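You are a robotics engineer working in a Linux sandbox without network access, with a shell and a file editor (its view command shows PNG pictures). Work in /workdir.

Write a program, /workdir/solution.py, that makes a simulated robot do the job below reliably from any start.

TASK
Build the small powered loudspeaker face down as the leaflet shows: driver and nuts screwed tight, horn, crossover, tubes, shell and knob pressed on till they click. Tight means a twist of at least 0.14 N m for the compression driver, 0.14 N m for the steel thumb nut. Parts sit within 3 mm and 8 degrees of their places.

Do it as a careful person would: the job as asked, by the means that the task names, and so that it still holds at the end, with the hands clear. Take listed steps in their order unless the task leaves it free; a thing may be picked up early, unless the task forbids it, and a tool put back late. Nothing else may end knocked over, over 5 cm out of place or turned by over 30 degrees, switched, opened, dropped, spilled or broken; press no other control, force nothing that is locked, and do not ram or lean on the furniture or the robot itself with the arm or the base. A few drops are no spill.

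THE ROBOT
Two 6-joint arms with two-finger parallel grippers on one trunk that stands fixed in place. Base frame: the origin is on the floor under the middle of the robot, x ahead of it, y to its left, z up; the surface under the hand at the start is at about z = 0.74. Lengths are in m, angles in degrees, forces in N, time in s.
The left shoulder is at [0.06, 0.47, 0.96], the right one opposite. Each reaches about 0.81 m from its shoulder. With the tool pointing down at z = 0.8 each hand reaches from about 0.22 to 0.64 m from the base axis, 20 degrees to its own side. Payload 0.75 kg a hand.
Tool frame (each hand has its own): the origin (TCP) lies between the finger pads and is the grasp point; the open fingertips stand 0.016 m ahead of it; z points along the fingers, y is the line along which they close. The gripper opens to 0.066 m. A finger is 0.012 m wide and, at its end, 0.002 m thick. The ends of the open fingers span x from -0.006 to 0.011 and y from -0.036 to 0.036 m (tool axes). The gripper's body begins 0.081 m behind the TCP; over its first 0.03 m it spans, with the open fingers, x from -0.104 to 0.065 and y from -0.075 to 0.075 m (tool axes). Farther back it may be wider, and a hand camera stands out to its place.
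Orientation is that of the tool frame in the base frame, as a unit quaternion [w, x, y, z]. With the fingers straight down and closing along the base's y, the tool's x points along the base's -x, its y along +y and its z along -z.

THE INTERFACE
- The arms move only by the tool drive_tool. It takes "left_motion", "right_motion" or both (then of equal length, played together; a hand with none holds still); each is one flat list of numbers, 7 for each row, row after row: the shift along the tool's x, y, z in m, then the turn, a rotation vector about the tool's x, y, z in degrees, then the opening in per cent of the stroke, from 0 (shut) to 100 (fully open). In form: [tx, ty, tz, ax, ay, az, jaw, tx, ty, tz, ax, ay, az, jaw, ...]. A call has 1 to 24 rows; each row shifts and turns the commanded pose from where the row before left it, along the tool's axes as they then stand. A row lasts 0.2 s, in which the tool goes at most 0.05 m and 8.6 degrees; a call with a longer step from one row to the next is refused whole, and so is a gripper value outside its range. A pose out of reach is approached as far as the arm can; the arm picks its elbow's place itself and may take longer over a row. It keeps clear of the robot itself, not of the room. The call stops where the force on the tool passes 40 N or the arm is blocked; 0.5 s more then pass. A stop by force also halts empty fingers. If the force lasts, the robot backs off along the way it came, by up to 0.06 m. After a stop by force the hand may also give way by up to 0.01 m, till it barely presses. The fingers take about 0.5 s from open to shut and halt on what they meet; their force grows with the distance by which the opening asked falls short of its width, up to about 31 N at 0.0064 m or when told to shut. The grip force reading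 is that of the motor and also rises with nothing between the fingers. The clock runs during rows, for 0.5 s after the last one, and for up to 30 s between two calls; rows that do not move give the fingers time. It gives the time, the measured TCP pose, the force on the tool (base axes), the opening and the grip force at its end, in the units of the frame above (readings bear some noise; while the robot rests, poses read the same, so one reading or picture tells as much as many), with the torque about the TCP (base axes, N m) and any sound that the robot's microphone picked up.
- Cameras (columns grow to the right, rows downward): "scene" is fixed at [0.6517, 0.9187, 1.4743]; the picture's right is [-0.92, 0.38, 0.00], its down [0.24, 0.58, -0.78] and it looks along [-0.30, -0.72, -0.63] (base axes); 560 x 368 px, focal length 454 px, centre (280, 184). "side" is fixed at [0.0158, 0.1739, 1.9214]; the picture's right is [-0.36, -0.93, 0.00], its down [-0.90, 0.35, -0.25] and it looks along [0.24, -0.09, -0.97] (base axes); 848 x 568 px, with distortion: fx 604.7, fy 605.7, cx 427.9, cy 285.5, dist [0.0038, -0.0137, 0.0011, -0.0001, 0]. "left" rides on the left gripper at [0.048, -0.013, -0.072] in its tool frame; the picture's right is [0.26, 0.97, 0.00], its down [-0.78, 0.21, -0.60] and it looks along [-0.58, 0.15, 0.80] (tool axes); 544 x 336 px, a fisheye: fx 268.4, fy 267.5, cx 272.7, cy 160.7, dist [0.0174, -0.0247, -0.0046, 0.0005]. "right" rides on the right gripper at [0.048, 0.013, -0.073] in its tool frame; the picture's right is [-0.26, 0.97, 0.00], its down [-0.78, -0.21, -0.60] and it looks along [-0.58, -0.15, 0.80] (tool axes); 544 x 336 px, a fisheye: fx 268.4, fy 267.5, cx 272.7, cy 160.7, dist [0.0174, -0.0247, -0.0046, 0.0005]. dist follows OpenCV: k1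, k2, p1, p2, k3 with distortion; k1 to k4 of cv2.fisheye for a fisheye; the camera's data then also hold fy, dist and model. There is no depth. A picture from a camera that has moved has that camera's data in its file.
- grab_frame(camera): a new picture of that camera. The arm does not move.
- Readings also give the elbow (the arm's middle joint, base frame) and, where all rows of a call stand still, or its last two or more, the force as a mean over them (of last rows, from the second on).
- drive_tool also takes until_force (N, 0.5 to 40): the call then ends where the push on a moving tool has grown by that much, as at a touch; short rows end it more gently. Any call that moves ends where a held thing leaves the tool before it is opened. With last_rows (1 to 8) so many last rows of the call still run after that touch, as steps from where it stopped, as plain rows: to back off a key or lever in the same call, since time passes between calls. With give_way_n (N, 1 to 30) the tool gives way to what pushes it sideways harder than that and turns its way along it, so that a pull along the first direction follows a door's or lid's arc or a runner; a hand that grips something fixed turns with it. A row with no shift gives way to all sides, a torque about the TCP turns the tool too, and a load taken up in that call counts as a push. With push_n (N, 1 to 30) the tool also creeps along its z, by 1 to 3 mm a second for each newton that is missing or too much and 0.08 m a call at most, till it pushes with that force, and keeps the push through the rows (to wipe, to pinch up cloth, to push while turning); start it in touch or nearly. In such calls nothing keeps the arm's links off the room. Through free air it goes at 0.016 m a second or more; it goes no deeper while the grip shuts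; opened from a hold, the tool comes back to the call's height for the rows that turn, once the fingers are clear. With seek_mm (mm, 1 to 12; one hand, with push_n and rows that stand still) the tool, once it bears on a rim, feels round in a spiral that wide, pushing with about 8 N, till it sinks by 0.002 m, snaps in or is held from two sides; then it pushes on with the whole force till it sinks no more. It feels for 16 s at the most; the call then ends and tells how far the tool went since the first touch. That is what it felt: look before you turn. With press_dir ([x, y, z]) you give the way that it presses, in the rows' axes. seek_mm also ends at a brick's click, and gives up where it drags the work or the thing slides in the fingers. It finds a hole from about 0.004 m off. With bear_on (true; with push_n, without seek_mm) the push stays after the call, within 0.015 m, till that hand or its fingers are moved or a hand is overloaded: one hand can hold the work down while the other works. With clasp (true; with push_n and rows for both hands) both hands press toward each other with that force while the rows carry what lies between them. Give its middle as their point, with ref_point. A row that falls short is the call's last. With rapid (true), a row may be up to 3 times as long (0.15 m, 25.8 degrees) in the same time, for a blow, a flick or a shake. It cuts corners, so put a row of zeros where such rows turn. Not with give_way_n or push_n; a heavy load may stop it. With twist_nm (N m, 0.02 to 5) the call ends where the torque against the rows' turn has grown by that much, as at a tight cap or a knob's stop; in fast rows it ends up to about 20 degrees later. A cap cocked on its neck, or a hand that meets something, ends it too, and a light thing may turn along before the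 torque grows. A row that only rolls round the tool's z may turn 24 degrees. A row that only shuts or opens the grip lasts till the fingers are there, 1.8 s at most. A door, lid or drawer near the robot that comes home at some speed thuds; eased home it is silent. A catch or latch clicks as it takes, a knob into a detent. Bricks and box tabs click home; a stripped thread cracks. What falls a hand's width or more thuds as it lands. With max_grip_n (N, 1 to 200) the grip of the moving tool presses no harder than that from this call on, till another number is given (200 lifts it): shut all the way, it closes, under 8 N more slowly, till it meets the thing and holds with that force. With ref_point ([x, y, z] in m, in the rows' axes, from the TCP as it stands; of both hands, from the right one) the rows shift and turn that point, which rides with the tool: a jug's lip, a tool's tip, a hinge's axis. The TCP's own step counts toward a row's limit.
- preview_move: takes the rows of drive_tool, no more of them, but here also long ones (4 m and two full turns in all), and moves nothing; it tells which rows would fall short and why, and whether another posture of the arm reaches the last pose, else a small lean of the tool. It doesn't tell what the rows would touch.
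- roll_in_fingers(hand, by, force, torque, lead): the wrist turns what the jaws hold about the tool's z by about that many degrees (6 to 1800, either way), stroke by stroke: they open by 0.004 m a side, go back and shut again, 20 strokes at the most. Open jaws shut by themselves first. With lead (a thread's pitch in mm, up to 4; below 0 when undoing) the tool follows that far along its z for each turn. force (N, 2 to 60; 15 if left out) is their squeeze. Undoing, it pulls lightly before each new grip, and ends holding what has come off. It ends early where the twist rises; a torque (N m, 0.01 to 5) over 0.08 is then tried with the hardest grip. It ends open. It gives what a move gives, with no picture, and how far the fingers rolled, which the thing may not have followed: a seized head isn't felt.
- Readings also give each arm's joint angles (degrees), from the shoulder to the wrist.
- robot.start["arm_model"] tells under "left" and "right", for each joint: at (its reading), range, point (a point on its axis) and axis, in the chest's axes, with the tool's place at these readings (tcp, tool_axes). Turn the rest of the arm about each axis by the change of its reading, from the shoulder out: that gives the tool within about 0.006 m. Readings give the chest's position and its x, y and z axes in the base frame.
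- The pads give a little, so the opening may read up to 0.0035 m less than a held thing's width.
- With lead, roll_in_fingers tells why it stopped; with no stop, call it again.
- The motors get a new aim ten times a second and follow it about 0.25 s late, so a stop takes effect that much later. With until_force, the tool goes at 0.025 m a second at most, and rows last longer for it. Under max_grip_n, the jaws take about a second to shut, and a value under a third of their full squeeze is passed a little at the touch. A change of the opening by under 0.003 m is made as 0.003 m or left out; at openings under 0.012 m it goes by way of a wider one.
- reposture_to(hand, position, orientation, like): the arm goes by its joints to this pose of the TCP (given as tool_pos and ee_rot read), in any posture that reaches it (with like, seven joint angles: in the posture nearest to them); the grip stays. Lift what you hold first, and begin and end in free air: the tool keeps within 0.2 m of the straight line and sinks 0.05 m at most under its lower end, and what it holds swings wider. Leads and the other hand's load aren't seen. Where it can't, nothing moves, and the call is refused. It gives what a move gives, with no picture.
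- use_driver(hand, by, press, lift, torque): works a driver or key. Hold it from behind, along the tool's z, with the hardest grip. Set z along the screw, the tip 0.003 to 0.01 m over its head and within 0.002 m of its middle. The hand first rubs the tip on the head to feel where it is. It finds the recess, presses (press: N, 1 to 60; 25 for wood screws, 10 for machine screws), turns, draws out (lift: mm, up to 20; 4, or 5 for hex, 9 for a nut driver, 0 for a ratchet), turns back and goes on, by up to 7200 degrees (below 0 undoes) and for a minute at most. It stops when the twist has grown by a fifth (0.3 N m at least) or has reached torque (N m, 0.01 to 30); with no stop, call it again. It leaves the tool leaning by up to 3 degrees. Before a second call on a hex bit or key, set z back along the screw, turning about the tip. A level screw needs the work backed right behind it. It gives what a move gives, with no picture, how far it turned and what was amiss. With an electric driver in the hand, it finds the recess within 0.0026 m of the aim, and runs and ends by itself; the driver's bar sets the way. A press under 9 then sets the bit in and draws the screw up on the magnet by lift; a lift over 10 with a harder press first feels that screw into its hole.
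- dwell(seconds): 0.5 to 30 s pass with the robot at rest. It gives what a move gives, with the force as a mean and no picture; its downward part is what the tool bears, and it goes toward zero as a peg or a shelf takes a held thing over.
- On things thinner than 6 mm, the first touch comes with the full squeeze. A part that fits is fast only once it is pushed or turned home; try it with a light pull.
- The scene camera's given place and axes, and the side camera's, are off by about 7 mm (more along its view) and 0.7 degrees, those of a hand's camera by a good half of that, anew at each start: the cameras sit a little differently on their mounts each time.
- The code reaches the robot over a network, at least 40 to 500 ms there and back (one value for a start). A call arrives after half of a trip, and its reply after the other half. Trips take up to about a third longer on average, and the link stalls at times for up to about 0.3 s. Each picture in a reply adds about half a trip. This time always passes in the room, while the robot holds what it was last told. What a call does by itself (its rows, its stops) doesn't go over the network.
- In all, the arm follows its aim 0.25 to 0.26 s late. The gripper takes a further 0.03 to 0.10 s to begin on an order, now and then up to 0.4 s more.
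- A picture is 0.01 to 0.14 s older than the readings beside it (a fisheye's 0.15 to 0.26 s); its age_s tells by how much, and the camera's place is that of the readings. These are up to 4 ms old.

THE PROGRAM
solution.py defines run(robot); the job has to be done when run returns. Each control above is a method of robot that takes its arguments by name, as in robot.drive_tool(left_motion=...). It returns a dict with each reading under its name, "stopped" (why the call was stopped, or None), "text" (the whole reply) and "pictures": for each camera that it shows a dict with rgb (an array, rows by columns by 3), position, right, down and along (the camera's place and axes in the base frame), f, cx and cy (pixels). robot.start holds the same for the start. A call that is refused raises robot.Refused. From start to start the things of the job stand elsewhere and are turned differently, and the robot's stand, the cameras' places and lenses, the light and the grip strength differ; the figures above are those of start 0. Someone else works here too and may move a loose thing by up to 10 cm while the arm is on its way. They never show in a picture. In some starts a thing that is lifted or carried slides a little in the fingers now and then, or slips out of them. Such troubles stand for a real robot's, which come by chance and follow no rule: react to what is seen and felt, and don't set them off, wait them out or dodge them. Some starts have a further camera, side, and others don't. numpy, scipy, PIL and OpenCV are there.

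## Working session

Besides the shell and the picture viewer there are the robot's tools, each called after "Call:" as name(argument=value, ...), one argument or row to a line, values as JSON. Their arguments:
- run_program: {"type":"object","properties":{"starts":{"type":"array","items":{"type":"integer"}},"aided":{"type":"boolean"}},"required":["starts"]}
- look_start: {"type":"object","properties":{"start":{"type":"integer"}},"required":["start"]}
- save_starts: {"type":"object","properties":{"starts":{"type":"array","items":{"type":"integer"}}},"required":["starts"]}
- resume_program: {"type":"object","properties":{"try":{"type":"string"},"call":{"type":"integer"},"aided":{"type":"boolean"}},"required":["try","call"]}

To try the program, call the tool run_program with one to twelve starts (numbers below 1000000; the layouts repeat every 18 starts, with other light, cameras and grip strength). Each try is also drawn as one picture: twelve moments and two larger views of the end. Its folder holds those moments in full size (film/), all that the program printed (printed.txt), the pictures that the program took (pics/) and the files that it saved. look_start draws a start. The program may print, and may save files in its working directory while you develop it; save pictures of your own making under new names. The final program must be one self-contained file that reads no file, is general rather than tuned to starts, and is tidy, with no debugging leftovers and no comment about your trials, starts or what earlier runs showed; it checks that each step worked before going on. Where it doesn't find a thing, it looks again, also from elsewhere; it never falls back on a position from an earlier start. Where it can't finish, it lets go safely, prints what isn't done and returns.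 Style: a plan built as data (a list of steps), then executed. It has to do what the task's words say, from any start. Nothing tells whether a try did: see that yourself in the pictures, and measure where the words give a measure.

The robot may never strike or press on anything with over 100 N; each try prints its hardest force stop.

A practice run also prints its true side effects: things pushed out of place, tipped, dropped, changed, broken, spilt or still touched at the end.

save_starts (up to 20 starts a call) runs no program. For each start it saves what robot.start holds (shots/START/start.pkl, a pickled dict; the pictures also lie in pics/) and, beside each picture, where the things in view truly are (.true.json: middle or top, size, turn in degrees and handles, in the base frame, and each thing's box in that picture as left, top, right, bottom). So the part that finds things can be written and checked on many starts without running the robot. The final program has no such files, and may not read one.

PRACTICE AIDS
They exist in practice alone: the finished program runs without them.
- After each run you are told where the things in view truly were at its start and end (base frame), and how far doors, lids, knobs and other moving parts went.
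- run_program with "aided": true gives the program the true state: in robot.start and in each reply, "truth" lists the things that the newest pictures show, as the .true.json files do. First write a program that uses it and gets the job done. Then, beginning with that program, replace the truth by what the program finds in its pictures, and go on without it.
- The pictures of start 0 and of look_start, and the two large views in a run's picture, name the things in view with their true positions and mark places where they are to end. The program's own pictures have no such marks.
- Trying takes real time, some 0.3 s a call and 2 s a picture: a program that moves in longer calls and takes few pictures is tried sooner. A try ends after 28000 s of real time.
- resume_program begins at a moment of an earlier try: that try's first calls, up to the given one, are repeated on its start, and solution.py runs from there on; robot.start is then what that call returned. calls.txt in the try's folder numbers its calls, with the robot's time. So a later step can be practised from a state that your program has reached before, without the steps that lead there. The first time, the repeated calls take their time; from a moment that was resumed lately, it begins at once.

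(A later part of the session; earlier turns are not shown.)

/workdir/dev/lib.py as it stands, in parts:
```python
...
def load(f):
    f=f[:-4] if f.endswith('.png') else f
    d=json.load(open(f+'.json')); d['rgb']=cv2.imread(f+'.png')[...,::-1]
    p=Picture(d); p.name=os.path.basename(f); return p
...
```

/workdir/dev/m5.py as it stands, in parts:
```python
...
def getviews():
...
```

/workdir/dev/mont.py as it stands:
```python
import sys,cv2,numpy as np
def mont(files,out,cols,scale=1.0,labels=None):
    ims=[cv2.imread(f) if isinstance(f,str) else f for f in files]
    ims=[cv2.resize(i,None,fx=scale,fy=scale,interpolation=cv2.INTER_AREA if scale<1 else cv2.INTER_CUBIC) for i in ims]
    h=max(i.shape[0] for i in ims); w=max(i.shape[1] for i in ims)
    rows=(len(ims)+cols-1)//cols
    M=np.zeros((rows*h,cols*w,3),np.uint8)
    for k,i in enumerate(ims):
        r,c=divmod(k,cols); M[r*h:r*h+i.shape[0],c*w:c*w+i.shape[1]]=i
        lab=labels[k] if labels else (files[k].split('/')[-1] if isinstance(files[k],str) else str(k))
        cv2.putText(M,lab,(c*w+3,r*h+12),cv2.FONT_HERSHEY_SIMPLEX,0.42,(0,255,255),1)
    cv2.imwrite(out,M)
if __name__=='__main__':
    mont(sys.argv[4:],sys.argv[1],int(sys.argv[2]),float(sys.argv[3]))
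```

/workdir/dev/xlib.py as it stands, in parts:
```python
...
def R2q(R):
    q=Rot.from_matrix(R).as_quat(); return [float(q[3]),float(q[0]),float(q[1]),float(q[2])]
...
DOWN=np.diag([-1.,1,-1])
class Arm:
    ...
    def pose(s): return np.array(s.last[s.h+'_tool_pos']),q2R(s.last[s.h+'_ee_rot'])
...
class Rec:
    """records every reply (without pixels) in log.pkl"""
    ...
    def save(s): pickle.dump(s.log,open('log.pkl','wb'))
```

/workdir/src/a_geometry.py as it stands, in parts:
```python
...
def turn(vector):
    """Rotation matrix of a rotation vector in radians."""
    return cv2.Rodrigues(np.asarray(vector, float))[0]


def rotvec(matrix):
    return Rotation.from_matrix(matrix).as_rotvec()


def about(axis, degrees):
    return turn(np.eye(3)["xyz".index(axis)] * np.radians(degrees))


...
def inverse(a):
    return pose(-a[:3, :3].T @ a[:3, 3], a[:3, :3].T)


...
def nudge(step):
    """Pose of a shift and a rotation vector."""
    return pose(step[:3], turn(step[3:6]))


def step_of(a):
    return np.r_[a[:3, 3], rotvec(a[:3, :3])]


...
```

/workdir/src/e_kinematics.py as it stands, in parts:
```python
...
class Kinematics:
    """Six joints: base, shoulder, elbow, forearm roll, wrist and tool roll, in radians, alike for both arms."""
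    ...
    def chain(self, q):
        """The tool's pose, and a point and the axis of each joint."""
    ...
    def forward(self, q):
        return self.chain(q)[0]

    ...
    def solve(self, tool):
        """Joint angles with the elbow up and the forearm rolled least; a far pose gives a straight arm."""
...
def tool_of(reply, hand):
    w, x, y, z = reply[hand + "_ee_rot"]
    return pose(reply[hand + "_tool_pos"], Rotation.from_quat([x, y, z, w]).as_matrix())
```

View /workdir/start0/pics/000_side.png

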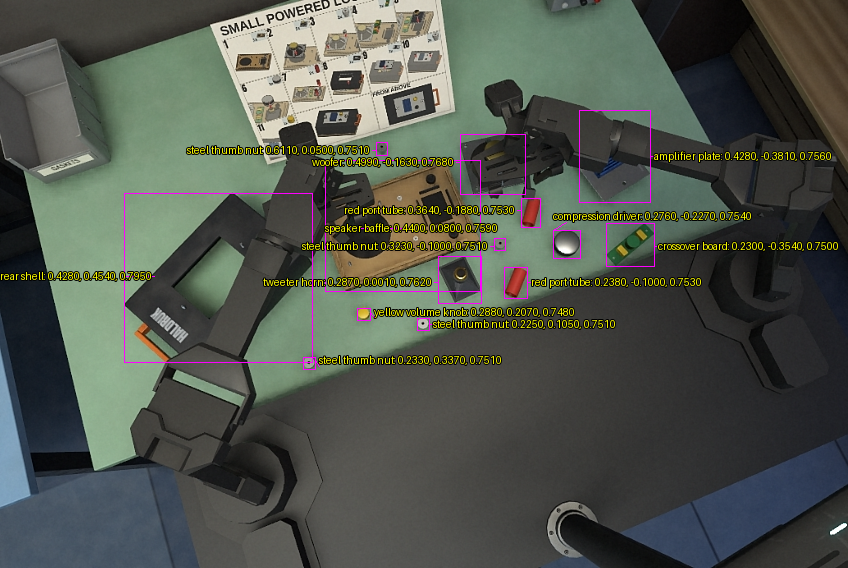

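View /workdir/start0/pics/000_scene.png

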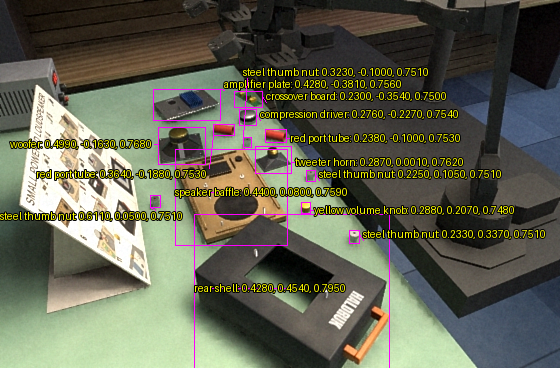

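```bash
cd /workdir/dev; cat k1.py; cat > e1.py <<'EOF'
from m5 import *
V=getviews(); P=pickle.load(open('poses.pkl','rb'))
rows=[]
for p in V:
    st=pickle.load(open(f'/workdir/shots/{p.start}/start.pkl','rb'))
    K=Kinematics(st['arm_model'][p.hand],np.array(st['chest position']))
    sup,cam=P[p.start,p.name]
    true=cam@inverse(p.mount)
    q0=K.solve(p.tool); q1=K.solve(true)
    E=step_of(inverse(p.tool)@true)
    rows.append((p.start,p.hand,p.name,sup,q0,q1,p.tool,true))
    if p.start in (0,13): print(p.start,p.name,round(sup,2),np.degrees(q0).round(0),np.degrees(q1-q0).round(1),((true[:3,3]-p.tool[:3,3])*1e3).round(1),np.degrees(rotvec(true[:3,:3]@p.tool[:3,:3].T)).round(1))
pickle.dump(rows,open('err.pkl','wb'))
EOF
python3 e1.py
```

```text
from lib import *
log=pickle.load(open('/workdir/runs/006_start1/log.pkl','rb'))
st=log[0][2]
K={h:Kinematics(st['arm_model'][h],np.array(st['chest position'])) for h in('left','right')}
for h,k in K.items(): print(k.shoulder,k.upper,k.fore,k.hand,np.degrees(k.crook),k.signs)
last=None
for n,kw,r in log[:12]+log[-16:-11]:
    if 'left_tool_pos' in r: last=r
    for h,k in K.items():
        if h+'_motion' in kw:
            q=np.radians(r[h+'_joint angles'])[list(TURNING)]*k.signs
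            print(h,np.degrees(k.solve(tool_of(r,h))-q))
        if h in r['pictures']:
            d=dict(r['pictures'][h],rgb=np.zeros((336,544,3))); m=inverse(tool_of(last,h))@Picture(d).read
            print('mount',h,m[:3,3]*1e3,np.degrees(rotvec(m[:3,:3])))
for s in range(18):
    st=pickle.load(open(f'/workdir/shots/{s}/start.pkl','rb'))
    print(s,[( (m:=inverse(tool_of(st,h))@Picture(st['pictures'][h]).read)[:3,3]*1e3,np.degrees(rotvec(m[:3,:3])).round(1),st['pictures'][h]['f']) for h in('left','right')]) if s<5 else 0
0 003_left 0.7 [-48.  23.  78.   0.  80.  -3.] [-1.2  0.1  0.1  2.9 -0.5  0.4] [ 1.3 -0.8 -1.4] [ 1.7 -2.3 -2.1]
0 006_left 0.71 [-33.  22.  83. -10.  71.  70.] [-1.   0.3 -0.1  2.9 -0.4  0.5] [ 1.6  0.8 -3.1] [ 2.2 -1.8 -2.1]
0 008_left 0.69 [-61.  29.  71.  10.  77. -72.] [-1.2  0.2  0.1  3.1 -0.6  0.4] [ 0.7 -2.9 -0.5] [ 1.3 -2.8 -2.3]
0 011_left 1 [-52.  -1. 132.  11.  19. -16.] [-1.2  0.9 -0.6  3.7 -0.4 -0.4] [-0.6 -6.4 -1.2] [ 1.4 -2.  -3.3]
0 013_left 1 [-48.  19. 113.   2.  23.  -4.] [-1.2  0.6 -0.4  3.4 -0.6 -0.2] [-1.7 -6.2 -1.9] [ 1.3 -2.  -3.3]
0 015_left 1 [-52.  32.  83.   8.  58. -46.] [-1.   0.4 -0.2  2.9 -0.5  0.6] [ 1.4 -3.2 -0.8] [ 1.4 -2.3 -3. ]
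0 018_left 1 [-41.  31.  87.  -8.  56.  43.] [-1.   0.5 -0.2  2.5 -0.6  0.7] [ 0.6 -2.3 -3.3] [ 1.5 -1.9 -2.8]
0 020_left 0.72 [-45.  22.  98.   0.  60.   0.] [-0.8  0.5 -0.1  2.3 -0.7  1.3] [ 2.9 -1.1 -2.7] [ 1.1 -1.7 -3.2]
0 023_left 0.67 [ -49.   29.   82.    0.   70. -109.] [-1.1  0.7 -0.9  2.7  0.1  0.8] [ 2.4 -2.5 -1.5] [ 1.7 -2.  -2.8]
0 025_left 0.76 [ -42.   21.   97.   -7.   49. -158.] [-1.   0.8 -1.   2.7  0.3  0.5] [ 1.3 -3.2 -2.2] [ 1.9 -1.6 -2.8]
0 027_left 0.73 [ -35.   18.  113.  -48.   27. -106.] [-1.2  0.6 -0.8  3.5 -0.2  0. ] [-3.2 -5.1 -3.6] [ 2.1 -1.9 -3.5]
0 031_left 1 [-56. -22. 148.  22.  20. -30.] [-1.   1.  -0.4  3.4 -0.8 -0.2] [ 0.7 -5.9 -0.1] [ 1.2 -2.1 -3.2]
0 035_right 0.63 [56. 45. 41. -0. 95. 11.] [ 0.3 -1.8  3.5 -0.1 -2.9  1.3] [-2.9  0.9 -0.8] [ 0.9 -0.8 -1. ]
0 037_right 1 [ 43.  38.  57.   8.  80. -58.] [ 0.1 -1.   1.9  0.  -2.   0.8] [-1.   0.9  0.1] [ 0.8 -0.7 -0.9]
0 040_right 1 [ 61.  13. 111. -18.  28.  30.] [ 0.5 -0.5  0.8 -0.6 -1.1  1.7] [-4.1  1.5  1. ] [ 1.1  0.  -0.3]
0 042_right 1 [57. 32. 89. -9. 34. 18.] [ 0.3 -0.6  1.2 -0.4 -1.6  1.6] [-2.8  1.1  0.8] [ 1.2 -0.3 -0.6]
0 044_right 1 [59. 53. 43. -8. 77. 50.] [ 0.3 -0.8  1.7 -0.2 -1.8  1.2] [-2.   2.3 -0.2] [ 0.9 -0.6 -0.6]
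0 047_right 1 [ 50.  47.  57.   6.  68. -31.] [ 0.2 -1.1  2.2 -0.1 -2.4  1.1] [-1.5  0.8  0.1] [ 0.9 -0.8 -1. ]
0 049_right 1 [53. 36. 73.  0. 71.  8.] [ 0.4 -0.5  0.9 -0.2 -1.4  1.2] [-1.4  2.2 -0.2] [ 0.7 -0.7 -0.8]
0 052_right 0.61 [ 56.  49.  44.  -1.  87. 116.] [ 0.1 -0.7  1.3  0.1 -1.6  0.7] [-0.3  1.6 -0.3] [ 0.8 -0.4 -0.6]
0 054_right 0.61 [ 52.  35.  74.   3.  57. 170.] [-0.2 -0.7  1.1  0.6 -1.5  0.4] [0.1 0.  1.2] [ 1.2 -0.1 -0.9]
0 056_right 0.61 [ 47.  29.  94.  28.  28. 136.] [-0.3 -0.6  1.4  1.4 -1.5 -0.6] [ 0.8 -3.4  0.5] [ 0.8 -0.1 -1.2]
0 060_right 0.6 [ 68.  -3. 130. -37.  24.  54.] [ 0.7 -0.4  0.4 -0.  -0.3  1.4] [-5.3  1.6  0.8] [ 0.9  0.6 -0.3]
13 003_left 0.65 [-48.  22.  78.  -0.  79.  -3.] [ 0.2  0.8 -1.3  0.8  1.7  6. ] [3.1 2.9 0.6] [ 1.4  0.3 -6. ]
13 006_left 0.69 [-32.  22.  83. -10.  71.  71.] [-0.1  0.8 -1.2  1.   1.8  5.6] [ 0.5  2.4 -1. ] [ 1.3 -0.3 -6.1]
13 008_left 0.55 [-61.  30.  71.  10.  76. -72.] [-0.2  0.2 -0.4  1.3  1.   5.8] [1.7 2.6 1.2] [ 2.3 -0.5 -6. ]
13 011_left 0.57 [-51.  -1. 132.  10.  19. -15.] [-0.5  0.7 -1.1  1.2  1.7  5.2] [-0.  -1.8 -1.3] [ 3.5 -1.8 -5.7]
13 013_left 0.59 [-48.  19. 113.   3.  23.  -5.] [-0.2  0.6 -1.   0.6  1.6  5.9] [-0.3 -0.9 -1.9] [ 3.  -1.3 -5.9]
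13 015_left 0.5 [-52.  32.  83.   8.  58. -46.] [-0.3  0.2 -0.4  1.3  0.9  5.6] [0.9 1.9 0. ] [ 2.3 -0.6 -6.2]
13 018_left 0.66 [-41.  31.  87.  -8.  56.  43.] [-0.2  0.7 -1.   1.   1.5  5.5] [-0.1  1.  -1.7] [ 1.4 -0.5 -6.3]
13 020_left 0.6 [-45.  21.  99.  -0.  59.   1.] [ 0.1  1.  -1.6  0.6  1.8  6.7] [ 2.8  0.3 -0.4] [ 1.3  0.5 -6.9]
13 023_left 0.52 [ -49.   29.   81.    0.   70. -109.] [-0.4  0.  -0.2  1.5  0.9  5.8] [-0.4  2.6  1. ] [ 1.6 -0.5 -6.7]
13 025_left 0.59 [ -42.   21.   97.   -7.   49. -157.] [-0.3  0.5 -0.8  1.1  1.7  5.6] [-1.5  1.3 -1.5] [ 2.3 -0.8 -6.4]
13 027_left 0.63 [ -35.   18.  113.  -46.   27. -108.] [-0.2  0.6 -0.6  1.2  1.6  5.9] [-4.4 -1.8 -3.3] [ 1.9 -2.4 -6.7]
13 030_left 0.57 [-55. -22. 149.  21.  19. -29.] [-0.1  0.7 -0.8  0.2  1.1  6.4] [ 1.4 -0.3 -1.1] [ 3.8 -2.3 -5.1]
13 034_right 0.64 [56. 44. 41. -1. 95. 11.] [-0.3  1.  -1.1 -1.9  3.2 -0.5] [  3.5 -11.8  -3.7] [-3.7  0.2 -0.1]
13 036_right 0.57 [ 43.  38.  58.   9.  80. -59.] [-0.1  2.5 -3.9 -1.8  4.7  0. ] [ 3.2 -6.9 -4.1] [-3.4  1.2  0.6]
13 039_right 0.6 [ 61.  13. 112. -19.  27.  31.] [-0.4  1.3 -1.  -1.5  2.6 -1. ] [ 5.6 -6.3 -7.2] [-3.5 -0.5  0.7]
13 041_right 0.62 [57. 32. 89. -8. 34. 17.] [-0.5  1.2 -1.1 -1.5  2.6 -1.3] [ 4.9 -7.9 -7.8] [-3.4 -0.2  1.2]
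13 043_right 0.6 [59. 54. 43. -8. 77. 50.] [-0.2  1.6 -2.6 -2.   3.8 -0.8] [ 4.6 -9.6 -2.6] [-3.6 -0.3  0.3]
13 046_right 0.56 [ 50.  47.  58.   5.  68. -32.] [ 0.   1.5 -2.5 -2.2  3.8  0.5] [ 2.4 -7.9 -3.5] [-3.5  0.3  0.3]
13 048_right 0.62 [53. 36. 73.  0. 71.  8.] [-0.2  2.1 -3.2 -1.9  4.3 -0.3] [ 5.4 -6.3 -2.3] [-3.6  0.5  0.7]
13 051_right 0.65 [ 56.  49.  44.  -0.  86. 116.] [ 0.1  2.2 -3.6 -2.4  4.7 -0.7] [ 2.9 -8.6 -2.6] [-4.1 -0.2  0.8]
13 053_right 0.63 [ 51.  35.  73.   3.  58. 170.] [-0.3  1.9 -3.  -1.5  4.6 -0.8] [ 3.1 -6.8 -4.4] [-3.6  0.9  1.2]
13 055_right 0.65 [ 47.  29.  94.  29.  27. 134.] [-0.3  1.5 -2.1 -2.1  4.3 -0.4] [-2.9 -2.5 -8.6] [-2.9  1.5  2.9]
13 058_right 0.6 [ 68.  -3. 130. -37.  24.  54.] [-1.2  1.2 -1.4  0.4  2.6 -3. ] [11.5 -5.5 -3. ] [-3.3 -1.  -0.2]
```

```bash
cd /workdir/dev; cat > e2.py <<'EOF'
from lib import *
from scipy.optimize import least_squares
rows=pickle.load(open('err.pkl','rb'))
st=pickle.load(open(f'/workdir/shots/0/start.pkl','rb'))
def torque(K,q):
    T,pts,ax=K.chain(q)
    ms=[((pts[1]+pts[2])/2,0.8,1),((pts[2]+pts[4])/2,0.75,2),(pts[4]+(T[:3,3]-pts[4])*0.45,0.8,4)]
    return np.array([sum(m*9.81*np.cross(c-pts[j],[0,0,-1])@ax[j] for c,m,k in ms if j<=k or (j==3 and k==4)) for j in range(6)])
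def model(K,q,x,kind):
    dq=x[:6].copy()
    if 's' in kind: dq+=torque(K,q)*np.r_[0,x[6],x[7],x[8],x[8],0]*0.3
    T=K.forward(q+dq)
    if 'b' in kind: T=pose(x[9:12]*0.3)@T
    if 't' in kind: T=T@pose(x[12:15]*0.3)
    if 'r' in kind: T=T@nudge(np.r_[0,0,0,x[15:17],0])
    if 'R' in kind: T=pose(K.shoulder)@nudge(np.r_[0,0,0,x[17:19],0])@pose(-K.shoulder)@T
    return T
for s in (0,1,13,8,15):
  for h in('left','right'):
    K=Kinematics(st['arm_model'][h],np.array(st['chest position']))
    R=[r for r in rows if r[0]==s and r[1]==h and r[3]>0.5]
    for kind in ('','t','st','sbtrR'):
        def res(x):
            out=[]
            for r in R:
                T=model(K,r[4],x,kind); out+=[(T[:3,3]-r[7][:3,3])*1e3,np.degrees(rotvec(T[:3,:3]@r[7][:3,:3].T))*3]
            return np.r_[np.concatenate(out),x/0.05]
        o=least_squares(res,np.zeros(19),loss='soft_l1'); e=o.fun[:-19].reshape(-1,6)/[1,1,1,3,3,3]
        print(s,h,len(R),kind.ljust(6),'rms',np.sqrt((e**2).mean(0)).round(2),'dq',np.degrees(o.x[:6]).round(1),'s',np.degrees(o.x[6:9]*.3).round(2),'t',(o.x[12:15]*300).round(1))
EOF
python3 e2.py
```

```text
0 left 12        rms [0.6  0.79 0.74 0.19 0.18 0.14] dq [-1.1  0.6 -0.5  2.8 -0.2  0.6] s [0. 0. 0.] t [0. 0. 0.]
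0 left 12 t      rms [0.47 0.44 0.39 0.19 0.18 0.14] dq [-1.1  0.3 -0.5  2.8 -0.1  0.6] s [ 0.  0. -0.] t [ 0.6 -0.3  2.2]
0 left 12 st     rms [0.47 0.44 0.32 0.19 0.17 0.14] dq [-1.1  0.5 -0.5  2.8 -0.1  0.6] s [-0.03  0.02 -0.1 ] t [ 0.6 -0.3  2. ]
0 left 12 sbtrR  rms [0.46 0.38 0.33 0.14 0.15 0.15] dq [-1.   0.3 -1.   2.8  0.1  0.7] s [-0.05  0.05 -0.07] t [ 0.5 -0.2  1.5]
0 right 11        rms [1.08 1.27 0.7  0.21 0.19 0.14] dq [ 0.2 -0.6  1.1 -0.  -1.5  1. ] s [0. 0. 0.] t [0. 0. 0.]
0 right 11 t      rms [0.74 1.05 0.67 0.22 0.2  0.13] dq [ 0.1 -0.5  1.  -0.  -1.4  1. ] s [-0. -0. -0.] t [ 0.1  1.1 -0.3]
0 right 11 st     rms [0.67 0.94 0.5  0.25 0.2  0.13] dq [ 0.1 -0.8 -0.1 -0.  -1.4  1. ] s [0.02 0.37 0.06] t [ 0.2  1.1 -0.1]
0 right 11 sbtrR  rms [0.39 0.47 0.28 0.07 0.08 0.12] dq [ 0.2  1.  -0.   0.2 -1.2  1. ] s [-0.05 -0.12 -0.14] t [-0.2  1.1 -2.6]
1 left 17        rms [1.47 1.81 0.97 0.25 0.22 0.17] dq [ 1.5  0.3 -0.4 -2.7  1.6 -0.9] s [0. 0. 0.] t [0. 0. 0.]
1 left 17 t      rms [1.34 1.45 0.75 0.24 0.21 0.16] dq [ 1.4  0.5 -0.5 -2.7  1.5 -1. ] s [ 0. -0. -0.] t [ 0.1  1.6 -1.7]
1 left 17 st     rms [1.33 1.45 0.68 0.21 0.21 0.15] dq [ 1.4  0.3 -0.  -2.7  1.5 -1. ] s [ 0.02 -0.16 -0.37] t [ 0.   1.5 -1.6]
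1 left 17 sbtrR  rms [0.82 0.99 0.71 0.13 0.2  0.13] dq [ 0.9  0.1  0.3 -2.6  1.7 -1.5] s [ 0.06 -0.21 -0.04] t [-0.5  0.2 -0.6]
1 right 12        rms [1.01 1.39 0.86 0.39 0.49 0.19] dq [ 0.3  0.4 -0.6 -1.4  0.9  0.8] s [0. 0. 0.] t [0. 0. 0.]
1 right 12 t      rms [0.54 0.98 0.99 0.34 0.46 0.13] dq [ 0.4  0.6 -0.4 -1.3  0.5  0.7] s [-0. -0.  0.] t [-1.3 -0.6 -2.5]
1 right 12 st     rms [0.47 0.93 0.69 0.31 0.38 0.12] dq [ 0.4  1.4 -0.6 -1.3  0.4  0.7] s [-0.1   0.06 -0.97] t [-1.3 -0.5 -3.7]
1 right 12 sbtrR  rms [0.35 0.34 0.51 0.23 0.3  0.12] dq [ 0.3  1.9 -0.4 -1.1  0.5  0.5] s [-0.08  0.05  0.04] t [-0.3 -0.2 -2.3]
13 left 11        rms [1.33 0.85 0.86 0.16 0.31 0.26] dq [-0.3  0.5 -0.8  1.1  1.4  5.6] s [0. 0. 0.] t [0. 0. 0.]
13 left 11 t      rms [0.83 0.87 0.97 0.17 0.29 0.27] dq [-0.3  0.7 -0.8  1.1  1.3  5.6] s [ 0. -0.  0.] t [-0.8  0.7 -1.2]
13 left 11 st     rms [0.72 0.94 0.49 0.2  0.26 0.28] dq [-0.3  1.4 -0.9  1.2  1.3  5.5] s [-0.1  -0.   -0.19] t [-0.8  0.8 -1.6]
13 left 11 sbtrR  rms [0.51 0.45 0.45 0.1  0.19 0.27] dq [-0.1  1.  -1.7  1.6  1.6  5.7] s [-0.09  0.13  0.03] t [-0.7  0.9 -3.1]
13 right 11        rms [1.15 2.03 1.42 0.25 0.41 0.35] dq [-0.2  1.2 -1.6 -1.9  3.4 -0.5] s [0. 0. 0.] t [0. 0. 0.]
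13 right 11 t      rms [1.06 1.7  1.67 0.23 0.38 0.34] dq [-0.2  1.6 -1.8 -1.9  3.2 -0.5] s [-0. -0. -0.] t [ 0.2 -1.  -2.5]
13 right 11 st     rms [1.04 1.41 0.72 0.36 0.32 0.35] dq [-0.2  2.6  0.4 -1.9  3.3 -0.5] s [-0.1  -0.73 -0.01] t [ 0.  -0.9 -3. ]
13 right 11 sbtrR  rms [0.73 1.17 0.74 0.09 0.22 0.33] dq [ 0.7  0.8 -0.8 -1.8  3.4  0.4] s [-0.08 -0.18 -0.29] t [-0.1 -0.5 -3. ]
8 left 12        rms [0.71 1.19 0.67 0.18 0.4  0.18] dq [ 1.  -1.1  1.8 -3.8 -2.1  0.3] s [0. 0. 0.] t [0. 0. 0.]
8 left 12 t      rms [0.67 0.74 0.71 0.15 0.35 0.14] dq [ 1.1 -1.4  1.8 -3.7 -1.9  0.4] s [ 0. -0.  0.] t [ 0.7 -0.5  2.6]
8 left 12 st     rms [0.68 0.59 0.69 0.16 0.33 0.15] dq [ 1.1 -1.6  1.2 -3.7 -1.9  0.4] s [ 0.04  0.18 -0.07] t [ 0.7 -0.5  2.6]
8 left 12 sbtrR  rms [0.46 0.23 0.58 0.08 0.2  0.09] dq [ 1.3 -0.   0.3 -3.7 -1.3  0.6] s [-0.01  0.11 -0.2 ] t [ 0.5 -0.4 -0.6]
8 right 12        rms [0.65 0.87 0.87 0.28 0.32 0.13] dq [ 0.6  0.1  0.3 -2.  -0.6  1.3] s [0. 0. 0.] t [0. 0. 0.]
8 right 12 t      rms [0.53 0.91 0.77 0.28 0.3  0.14] dq [ 0.6  0.1  0.2 -2.  -0.6  1.3] s [-0. -0.  0.] t [ 0.6 -0.   0.7]
8 right 12 st     rms [0.54 0.91 0.61 0.26 0.31 0.14] dq [ 0.6  0.4  0.4 -2.  -0.5  1.3] s [-0.04 -0.07 -0.1 ] t [ 0.6 -0.   0.4]
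8 right 12 sbtrR  rms [0.63 0.7  0.54 0.18 0.15 0.15] dq [ 0.4  1.5  0.1 -1.8 -0.5  1. ] s [-0.08 -0.21 -0.41] t [ 0.3 -0.2 -1.4]
15 left 12        rms [1.33 1.1  0.74 0.28 0.35 0.44] dq [-1.6  0.4 -0.1  4.2 -0.7 -3.8] s [0. 0. 0.] t [0. 0. 0.]
15 left 12 t      rms [1.23 1.11 0.73 0.3  0.34 0.44] dq [-1.6  0.3 -0.2  4.2 -0.7 -3.8] s [-0.  0.  0.] t [0.2 0.2 0.8]
15 left 12 st     rms [1.19 1.14 0.73 0.29 0.34 0.44] dq [-1.6  0.3 -0.8  4.2 -0.7 -3.9] s [0.   0.2  0.16] t [0.2 0.3 0.8]
15 left 12 sbtrR  rms [1.1  1.05 0.72 0.25 0.25 0.45] dq [-1.4  0.3 -0.9  3.9 -0.7 -3.5] s [-0.04  0.14  0.15] t [0.1 0.4 2.1]
15 right 11        rms [1.09 2.12 1.29 0.26 0.23 0.31] dq [ 0.2 -0.9  1.5  0.5 -2.4  0.9] s [0. 0. 0.] t [0. 0. 0.]
15 right 11 t      rms [1.17 2.07 1.23 0.27 0.24 0.31] dq [ 0.2 -0.9  1.6  0.5 -2.4  0.9] s [-0.  0. -0.] t [-0.3  0.4 -0. ]
15 right 11 st     rms [1.   1.9  0.63 0.29 0.24 0.27] dq [ 0.2 -1.7 -0.8  0.5 -2.4  0.8] s [0.07 0.72 0.84] t [-0.1  0.5  0.8]
15 right 11 sbtrR  rms [0.67 1.28 0.5  0.13 0.15 0.18] dq [ 0.1  0.  -0.5  0.7 -1.9  0.7] s [-0.02 -0.01  0.31] t [-0.7  0.4 -3.2]
```

```bash
cd /workdir/dev; grep -h foot_top_z -o -m1 /dev/null; python3 - <<'EOF'
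import json
for s in range(18):
    t=json.load(open(f'/workdir/shots/{s}/pics/000_side.true.json'))['things']
    import pickle
    st=pickle.load(open(f'/workdir/shots/{s}/start.pkl','rb'))
    print(s,t[0]['foot_top_z'],st['chest position'],st['chest axes'][0],st['left_tool_pos'],st['right_tool_pos'])
EOF
cat > e3.py <<'EOF'
from lib import *
for run in ('007_start0',):
  log=pickle.load(open(f'/workdir/runs/{run}/log.pkl','rb'))
  st=log[0][2]
  for h in('left',):
    K=Kinematics(st['arm_model'][h],np.array(st['chest position']))
    cmd=tool_of(st,h); qp=K.solve(cmd)
    for n,kw,r in log[1:]:
        if h+'_motion' in kw:
            for row in np.reshape(kw[h+'_motion'],(-1,7)): cmd=cmd@pose(row[:3],turn(np.radians(row[3:6])))
            q=K.solve(tool_of(r,h)); qc=K.solve(cmd)
            print(np.degrees(q).round(0),np.degrees(q-qp).round(0),np.degrees(qc-q).round(2),r['stopped'],r[h+'_wrist_force']); qp=q
EOF
python3 e3.py
```

```text
0 [0.74, 0.778] [0.0, -0.0, 0.9599] [1.0, -0.0002, 0.0] [0.3631, 0.2074, 1.0489] [0.3374, -0.1027, 1.0251]
1 [0.74, 0.778] [0.0003, 0.0, 0.9601] [1.0, 0.0, 0.0] [0.3499, 0.0449, 1.0062] [0.3728, -0.2492, 1.0739]
2 [0.74, 0.778] [0.0001, 0.0, 0.9601] [1.0, -0.0002, 0.0] [0.4227, 0.3592, 0.9794] [0.2867, -0.0252, 1.0349]
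3 [0.74, 0.778] [0.0, 0.0, 0.9599] [1.0, -0.0002, 0.0] [0.3865, 0.157, 0.9522] [0.3053, -0.1777, 1.0824]
4 [0.74, 0.778] [-0.0001, -0.0, 0.9601] [1.0, 0.0, 0.0] [0.3695, 0.1945, 1.014] [0.3331, -0.1153, 0.9871]
5 [0.74, 0.778] [0.0, -0.0002, 0.9599] [1.0, 0.0, 0.0] [0.3138, 0.1633, 1.0503] [0.3288, -0.1273, 0.984]
6 [0.74, 0.778] [-0.0001, 0.0, 0.9601] [1.0, -0.0002, 0.0] [0.354, 0.222, 1.0217] [0.3402, -0.0897, 0.9776]
7 [0.74, 0.778] [-0.0001, 0.0, 0.9601] [1.0, -0.0002, 0.0] [0.4558, 0.3556, 1.0221] [0.2848, -0.043, 1.045]
8 [0.74, 0.778] [0.0001, -0.0, 0.9599] [1.0, -0.0002, 0.0] [0.3212, 0.1487, 1.0278] [0.3738, -0.1848, 0.9897]
9 [0.74, 0.778] [-0.0001, 0.0, 0.9601] [1.0, -0.0002, 0.0] [0.3259, 0.1376, 1.0038] [0.3352, -0.1095, 1.0268]
10 [0.74, 0.778] [-0.0, 0.0, 0.96] [1.0, -0.0002, 0.0] [0.3574, 0.2162, 1.014] [0.2796, -0.0715, 1.0602]
11 [0.74, 0.778] [0.0001, -0.0, 0.9599] [1.0, -0.0002, 0.0] [0.3452, 0.0725, 1.0074] [0.3642, -0.2042, 1.0341]
12 [0.74, 0.778] [0.0001, -0.0001, 0.9602] [1.0, -0.0002, 0.0] [0.3635, 0.2057, 1.0014] [0.2772, -0.0795, 1.0526]
13 [0.74, 0.778] [0.0002, -0.0001, 0.96] [1.0, 0.0, 0.0] [0.3294, 0.1286, 1.0114] [0.2672, -0.1105, 1.0797]
14 [0.74, 0.778] [-0.0001, 0.0, 0.9599] [1.0, -0.0002, 0.0] [0.2843, 0.0548, 1.0393] [0.3306, -0.2567, 1.0481]
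15 [0.74, 0.778] [0.0001, 0.0002, 0.96] [1.0, -0.0002, 0.0] [0.3154, 0.1605, 1.0747] [0.3224, -0.1443, 1.0604]
16 [0.74, 0.778] [0.0, 0.0001, 0.96] [1.0, 0.0, 0.0] [0.3663, 0.2015, 1.0261] [0.3825, -0.1647, 0.9807]
17 [0.74, 0.778] [-0.0001, -0.0, 0.96] [1.0, -0.0002, 0.0] [0.375, 0.1831, 0.9937] [0.3276, -0.1319, 1.0546]
[-48.  23.  78.   0.  80.  -3.] [ -7.  14.  -3.   0. -12.  37.] [-0.37  0.29 -0.52 -0.06 -0.17  0.13] None [-2.2, 2.1, -0.5]
[-33.  22.  83. -10.  71.  70.] [ 15.  -1.   5. -10.  -9.  74.] [ 0.26  0.2  -0.07 -0.23  0.21  0.49] None [-0.4, -1.1, 1.1]
[-61.  29.  71.  10.  77. -72.] [ -28.    7.  -11.   19.    6. -142.] [-0.24  0.15 -0.41 -0.26 -0.01 -0.41] None [-1.7, 3.5, -0.5]
[-51.  -1. 132.  10.  19. -15.] [  9. -30.  60.   0. -57.  57.] [ 0.43 -0.56  0.45 -1.46 -0.03  1.69] None [1.4, -2.6, -0.8]
[-47.  19. 113.   2.  23.  -4.] [  4.  19. -19.  -8.   4.  12.] [ 0.47  0.55 -0.75 -0.6   0.38  0.69] None [-1.8, 1.9, -0.7]
[-52.  32.  83.   8.  58. -46.] [ -4.  13. -30.   6.  35. -42.] [-0.35  0.43 -0.75 -0.09  0.28 -0.53] None [-0.9, 3.1, -0.2]
[-41.  31.  87.  -8.  56.  43.] [ 11.  -1.   4. -16.  -2.  89.] [ 0.08 -0.67 -0.1   0.26  0.12 -0.11] None [0.4, 0.4, -1.5]
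[-45.  22.  98.   0.  60.   0.] [ -4.  -9.  12.   8.   4. -43.] [-0.31 -0.87  0.55  0.1   0.12 -0.58] None [2.2, -1.8, -0.9]
[ -49.   29.   82.    0.   70. -109.] [  -4.    7.  -17.    0.   10. -109.] [-0.35  0.27 -0.4  -0.14 -0.02 -0.63] None [-0.9, 1.8, 0.5]
[ -42.   21.   97.   -6.   49. -158.] [  7.  -8.  15.  -7. -21. -49.] [ 0.31 -1.28  1.03 -0.04 -0.6  -0.36] None [3.5, -2.3, 0.3]
[ -35.   18.  113.  -47.   27. -107.] [  7.  -3.  16. -40. -22.  51.] [ 0.32 -1.01  0.83 -0.28 -0.37  0.19] None [2.2, -1.7, -0.9]
[-55. -22. 148.  21.  20. -29.] [-20. -40.  36.  67.  -7.  78.] [-0.6  -0.35  0.24 -0.23  0.43  0.36] None [1.6, -2.4, -0.8]
[-16. -20. 123.  -1.  77. -15.] [ 39.   2. -26. -21.  58.  14.] [-0.39  0.55 -1.18  0.91  0.87 -1.22] None [-1.7, 0.9, -1.3]
```

```bash
cd /workdir; cat > solution.py <<'EOF'
import sys; sys.path.insert(0,'/workdir/dev')
from lib import *
from xlib import Rec,R2q
def run(robot):
    r=Rec(robot); st=robot.start; H=('left','right')
    K={h:Kinematics(st['arm_model'][h],np.array(st['chest position'])) for h in H}
    out=[]
    for P in ({'left':pose((.40,.12,.88),about('z',-40)@DOWN),'right':pose((.38,-.16,.88),about('z',40)@DOWN)},{'left':pose((.28,.33,.92),about('z',-40)@DOWN),'right':pose((.25,-.35,.86),about('z',40)@DOWN)}):
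        cmd={}
        for h in H:
            a=r.reposture_to(hand=h,position=P[h][:3,3].tolist(),orientation=R2q(P[h][:3,:3])); cmd[h]=P[h]
        print(a['text'])
        q={h:K[h].solve(cmd[h]) for h in H}
        for d in [0,0]+[1]*12+[0,0]+[-1]*22+[0,0]+[1]*14:
            kw={}
            for h in H:
                q[h]=q[h]+np.radians(0.15*d)*np.array([1,-1,1,1,1,1]); T=K[h].forward(q[h]); s=step_of(inverse(cmd[h])@T); cmd[h]=T
                kw[h+'_motion']=[*map(float,s[:3]),*map(float,np.degrees(s[3:])),100]
            a=r.drive_tool(**kw)
            out.append((a['clock'],{h:(q[h].copy(),K[h].solve(tool_of(a,h)),a[h+'_wrist_force'],a[h+'_moment']) for h in H}))
    print(a['text'])
    print(r.preview_move(left_motion=[0,0,0.01,0,0,0,100])['text'])
    pickle.dump(out,open('out.pkl','wb')); r.save()
EOF
```

```text
(no output)
```

Call:
run_program(
  starts=[0,1],
)

```text
start 0: the program ran to its end; ended at 112 s after 113 calls; force stops 0; side effects: none; picture: runs/008_start0/film.png
truly, at the start (base frame, m): speaker baffle middle [0.44, 0.08, 0.759], turned -90.0 degrees; woofer middle [0.499, -0.163, 0.768], turned -98.0 degrees; amplifier plate middle [0.428, -0.381, 0.756], turned 11.0 degrees; tweeter horn middle [0.287, 0.001, 0.762], turned 94.0 degrees; compression driver middle [0.276, -0.227, 0.754], turned -90.0 degrees; crossover board middle [0.23, -0.354, 0.75], turned 18.0 degrees; red port tube middle [0.364, -0.188, 0.753], turned 53.0 degrees; red port tube middle [0.238, -0.1, 0.753], turned 46.0 degrees; rear shell middle [0.428, 0.454, 0.795], turned 120.0 degrees; steel thumb nut middle [0.233, 0.337, 0.751], turned 60.0 degrees; steel thumb nut middle [0.225, 0.105, 0.751], turned -33.0 degrees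; steel thumb nut middle [0.323, -0.1, 0.751], turned -102.0 degrees; steel thumb nut middle [0.611, 0.05, 0.751], turned 173.0 degrees; yellow volume knob middle [0.288, 0.207, 0.748], turned -124.0 degrees
truly, at the end (base frame, m): speaker baffle middle [0.44, 0.08, 0.759], turned -90.0 degrees; woofer middle [0.499, -0.163, 0.768], turned -98.0 degrees; amplifier plate middle [0.428, -0.381, 0.756], turned 11.0 degrees; tweeter horn middle [0.287, 0.001, 0.762], turned 94.0 degrees; compression driver middle [0.276, -0.227, 0.754], turned -90.0 degrees; crossover board middle [0.23, -0.354, 0.75], turned 18.0 degrees; red port tube middle [0.364, -0.188, 0.753], turned 53.0 degrees; red port tube middle [0.238, -0.1, 0.753], turned 46.0 degrees; rear shell middle [0.428, 0.454, 0.795], turned 120.0 degrees; steel thumb nut middle [0.233, 0.337, 0.751], turned 60.0 degrees; steel thumb nut middle [0.225, 0.105, 0.751], turned -33.0 degrees; steel thumb nut middle [0.323, -0.1, 0.751], turned -102.0 degrees; steel thumb nut middle [0.611, 0.05, 0.751], turned 173.0 degrees; yellow volume knob middle [0.288, 0.207, 0.748], turned -124.0 degrees
clock: 2.9
left_tool_pos: [0.3967, 0.1261, 0.8713]
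left_ee_rot: [-0.013, 0.337, 0.941, 0.005]
left_wrist_force: [-1.8, 2.2, 0.5]
left_moment: [0.03, -0.01, 0.03]
left_grip_width: 0.0659
left_finger_force: 0.0
left_joint angles: [45.5, 31.9, 0.0, 80.1, 0.2, 69.7, 6.1]
left_elbow: [0.206, 0.321, 1.1829]
right_tool_pos: [0.379, -0.16, 0.8769]
right_ee_rot: [-0.004, -0.343, 0.939, -0.001]
right_wrist_force: [0.2, 0.3, 0.5]
right_moment: [-0.01, -0.03, -0.02]
right_grip_width: 0.0659
right_finger_force: 0.1
right_joint angles: [44.1, 24.3, 0.0, 91.9, 0.1, 64.4, 3.9]
right_elbow: [0.187, -0.346, 1.2091]
chest position: [0.0, -0.0, 0.9599]
chest axes: [[1.0, 0.0, 0.0], [0.0, 1.0, 0.0], [0.0, 0.0, 1.0]]
clock: 59.0
left_tool_pos: [0.2786, 0.3297, 0.9158]
left_ee_rot: [-0.01, 0.345, 0.938, 0.002]
left_wrist_force: [1.6, -1.4, 0.2]
left_moment: [0.06, 0.03, -0.02]
left_grip_width: 0.0659
left_finger_force: 0.1
left_joint angles: [32.6, -10.4, 0.0, 130.5, 0.1, 61.1, -7.8]
left_elbow: [0.064, 0.4681, 1.266]
right_tool_pos: [0.2482, -0.3496, 0.8565]
right_ee_rot: [-0.01, -0.34, 0.94, -0.001]
right_wrist_force: [1.3, 1.1, -0.4]
right_moment: [0.03, -0.01, -0.05]
right_grip_width: 0.0659
right_finger_force: 0.0
right_joint angles: [32.4, -8.9, 0.0, 143.1, 0.3, 46.9, -7.6]
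right_elbow: [0.071, -0.4628, 1.2661]
chest position: [0.0, -0.0, 0.9599]
chest axes: [[1.0, 0.0, 0.0], [0.0, 1.0, 0.0], [0.0, 0.0, 1.0]]
clock: 111.5
left_tool_pos: [0.2758, 0.3361, 0.9152]
left_ee_rot: [-0.014, 0.343, 0.939, 0.004]
left_wrist_force: [2.9, -1.6, 0.6]
left_moment: [-0.04, -0.02, 0.06]
left_grip_width: 0.0659
left_finger_force: 0.0
left_joint angles: [32.0, -11.1, 0.0, 131.3, -0.2, 61.5, -8.1]
left_elbow: [0.06, 0.4699, 1.2659]
right_tool_pos: [0.2434, -0.3521, 0.8569]
right_ee_rot: [-0.012, -0.339, 0.941, 0.0]
right_wrist_force: [1.6, 1.1, -0.4]
right_moment: [0.0, -0.04, 0.01]
right_grip_width: 0.0659
right_finger_force: 0.1
right_joint angles: [32.5, -9.8, 0.0, 144.0, 0.3, 47.2, -7.3]
right_elbow: [0.0659, -0.4662, 1.2661]
left joints allow a turn about the tool's z of: [160.0, -180.0]
right joints allow a turn about the tool's z of: [180.0, -160.0]
chest position: [0.0, -0.0, 0.9599]
chest axes: [[1.0, 0.0, 0.0], [0.0, 1.0, 0.0], [0.0, 0.0, 1.0]]
every row is in reach

start 1: the program ran to its end; ended at 113 s after 113 calls; force stops 0; side effects: none; picture: runs/008_start1/film.png
truly, at the start (base frame, m): speaker baffle middle [0.44, 0.03, 0.759], turned -90.0 degrees; woofer middle [0.509, -0.199, 0.768], turned -97.0 degrees; amplifier plate middle [0.556, -0.378, 0.756], turned -14.0 degrees; tweeter horn middle [0.366, -0.191, 0.762], turned -158.0 degrees; compression driver middle [0.297, -0.333, 0.754], turned -109.0 degrees; crossover board middle [0.283, -0.468, 0.75], turned -180.0 degrees; red port tube middle [0.26, -0.208, 0.753], turned -155.0 degrees; red port tube middle [0.231, -0.045, 0.753], turned 16.0 degrees; rear shell middle [0.439, 0.389, 0.795], turned 110.0 degrees; steel thumb nut middle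 [0.279, 0.116, 0.751], turned 172.0 degrees; steel thumb nut middle [0.274, -0.134, 0.751], turned -17.0 degrees; steel thumb nut middle [0.303, -0.08, 0.751], turned 109.0 degrees; steel thumb nut middle [0.369, -0.297, 0.751], turned -109.0 degrees; yellow volume knob middle [0.215, -0.399, 0.748], turned 170.0 degrees; leaflet middle [0.716, 0.031, 0.873], turned -93.0 degrees
truly, at the end (base frame, m): speaker baffle middle [0.44, 0.03, 0.759], turned -90.0 degrees; woofer middle [0.509, -0.199, 0.768], turned -97.0 degrees; amplifier plate middle [0.556, -0.378, 0.756], turned -14.0 degrees; tweeter horn middle [0.366, -0.191, 0.762], turned -158.0 degrees; compression driver middle [0.297, -0.333, 0.754], turned -109.0 degrees; crossover board middle [0.283, -0.468, 0.75], turned -180.0 degrees; red port tube middle [0.26, -0.208, 0.753], turned -155.0 degrees; red port tube middle [0.231, -0.045, 0.753], turned 16.0 degrees; rear shell middle [0.439, 0.389, 0.795], turned 110.0 degrees; steel thumb nut middle [0.279, 0.116, 0.751], turned 172.0 degrees; steel thumb nut middle [0.274, -0.134, 0.751], turned -17.0 degrees; steel thumb nut middle [0.303, -0.08, 0.751], turned 109.0 degrees; steel thumb nut middle [0.369, -0.297, 0.751], turned -109.0 degrees; yellow volume knob middle [0.215, -0.399, 0.748], turned 170.0 degrees
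clock: 3.1
left_tool_pos: [0.3966, 0.1224, 0.8633]
left_ee_rot: [-0.015, 0.34, 0.94, 0.009]
left_wrist_force: [2.3, -2.7, -0.9]
left_moment: [0.02, 0.06, -0.01]
left_grip_width: 0.066
left_finger_force: 0.2
left_joint angles: [46.0, 33.3, 0.0, 79.4, -0.2, 69.5, 6.2]
left_elbow: [0.209, 0.3161, 1.178]
right_tool_pos: [0.3798, -0.1622, 0.8773]
right_ee_rot: [-0.005, -0.336, 0.942, -0.002]
right_wrist_force: [0.5, 0.2, 1.2]
right_moment: [-0.01, 0.02, 0.01]
right_grip_width: 0.066
right_finger_force: 0.1
right_joint angles: [43.9, 24.1, 0.0, 92.1, 0.1, 64.4, 4.5]
right_elbow: [0.1879, -0.347, 1.2091]
chest position: [0.0003, 0.0, 0.9601]
chest axes: [[1.0, 0.0, 0.0], [0.0, 1.0, 0.0], [0.0, 0.0, 1.0]]
clock: 59.9
left_tool_pos: [0.2782, 0.3294, 0.9159]
left_ee_rot: [-0.01, 0.344, 0.939, 0.003]
left_wrist_force: [1.3, -1.3, -0.9]
left_moment: [0.06, -0.01, 0.02]
left_grip_width: 0.066
left_finger_force: 0.1
left_joint angles: [32.8, -10.4, 0.0, 130.5, -0.1, 61.2, -7.4]
left_elbow: [0.063, 0.4681, 1.2662]
right_tool_pos: [0.2477, -0.3496, 0.8573]
right_ee_rot: [-0.009, -0.342, 0.94, -0.001]
right_wrist_force: [1.5, 1.0, -0.6]
right_moment: [0.0, 0.03, -0.03]
right_grip_width: 0.066
right_finger_force: 0.1
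right_joint angles: [32.6, -9.1, 0.0, 143.2, 0.1, 46.9, -7.5]
right_elbow: [0.069, -0.4639, 1.2659]
chest position: [0.0003, 0.0, 0.9601]
chest axes: [[1.0, 0.0, 0.0], [0.0, 1.0, 0.0], [0.0, 0.0, 1.0]]
clock: 113.1
left_tool_pos: [0.2762, 0.3358, 0.9154]
left_ee_rot: [-0.011, 0.345, 0.938, 0.005]
left_wrist_force: [1.7, -0.7, 0.1]
left_moment: [-0.02, -0.02, -0.01]
left_grip_width: 0.066
left_finger_force: 0.1
left_joint angles: [32.1, -11.2, 0.0, 131.4, -0.4, 61.3, -8.2]
left_elbow: [0.0598, 0.4702, 1.266]
right_tool_pos: [0.2434, -0.352, 0.8569]
right_ee_rot: [-0.011, -0.339, 0.941, 0.001]
right_wrist_force: [1.7, 0.8, -1.4]
right_moment: [-0.01, -0.02, 0.02]
right_grip_width: 0.066
right_finger_force: 0.2
right_joint angles: [32.5, -9.8, 0.0, 144.0, 0.5, 47.1, -7.7]
right_elbow: [0.0659, -0.466, 1.2659]
left joints allow a turn about the tool's z of: [160.0, -180.0]
right joints allow a turn about the tool's z of: [180.0, -160.0]
chest position: [0.0003, 0.0, 0.9601]
chest axes: [[1.0, 0.0, 0.0], [0.0, 1.0, 0.0], [0.0, 0.0, 1.0]]
every row is in reach
```

```bash
cd /workdir/dev; python3 -c "import matplotlib; print(matplotlib.__version__)"; cat > plot.py <<'EOF'
import numpy as np,cv2
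COL=[(0,0,220),(0,150,0),(220,0,0),(0,150,220),(200,0,200),(180,180,0),(0,0,0),(120,120,120)]
def plot(series,title='',w=400,h=260):
    im=np.full((h,w,3),255,np.uint8)
    X=np.concatenate([s[0] for s in series]);Y=np.concatenate([s[1] for s in series])
    x0,x1,y0,y1=X.min(),X.max()+1e-9,Y.min(),Y.max()+1e-9
    f=lambda x,y:np.c_[40+(np.asarray(x)-x0)/(x1-x0)*(w-50),h-20-(np.asarray(y)-y0)/(y1-y0)*(h-40)].astype(np.int32)
    for v in np.linspace(y0,y1,5):
        p=f([x0,x1],[v,v]); cv2.polylines(im,[p],False,(225,225,225)); cv2.putText(im,f'{v:.2f}',(0,int(p[0,1])+4),0,.35,(0,0,0))
    for v in np.linspace(x0,x1,5):
        p=f([v,v],[y0,y1]); cv2.polylines(im,[p],False,(225,225,225)); cv2.putText(im,f'{v:.1f}',(int(p[0,0])-12,h-5),0,.35,(0,0,0))
    for i,(x,y) in enumerate(series): cv2.polylines(im,[f(x,y)],False,COL[i%8],1,cv2.LINE_AA)
    cv2.putText(im,title,(45,12),0,.45,(0,0,0)); return im
def grid(ims,cols,out):
    while len(ims)%cols: ims.append(np.full_like(ims[0],255))
    cv2.imwrite(out,np.vstack([np.hstack(ims[i:i+cols]) for i in range(0,len(ims),cols)]))
EOF
cat > e4.py <<'EOF'
from lib import *
from plot import *
ims=[]
O=[pickle.load(open(f'/workdir/runs/008_start{s}/out.pkl','rb')) for s in (0,1)]
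for j in range(6):
    ser=[]
    for o in O:
        for h in('left','right'):
            for part in (o[:54],o[54:]):
                c=np.degrees([a[1][h][0][j] for a in part]); q=np.degrees([a[1][h][1][j] for a in part]); ser.append((c-c[0],q-c[0]))
    ims.append(plot(ser,f'joint {j}: read vs command',500,400))
grid(ims,3,'/workdir/view/a.png')
EOF
python3 e4.py
```

```text
Traceback (most recent call last):
  File "<string>", line 1, in <module>
    import matplotlib; print(matplotlib.__version__)
    ^^^^^^^^^^^^^^^^^
ModuleNotFoundError: No module named 'matplotlib'
```

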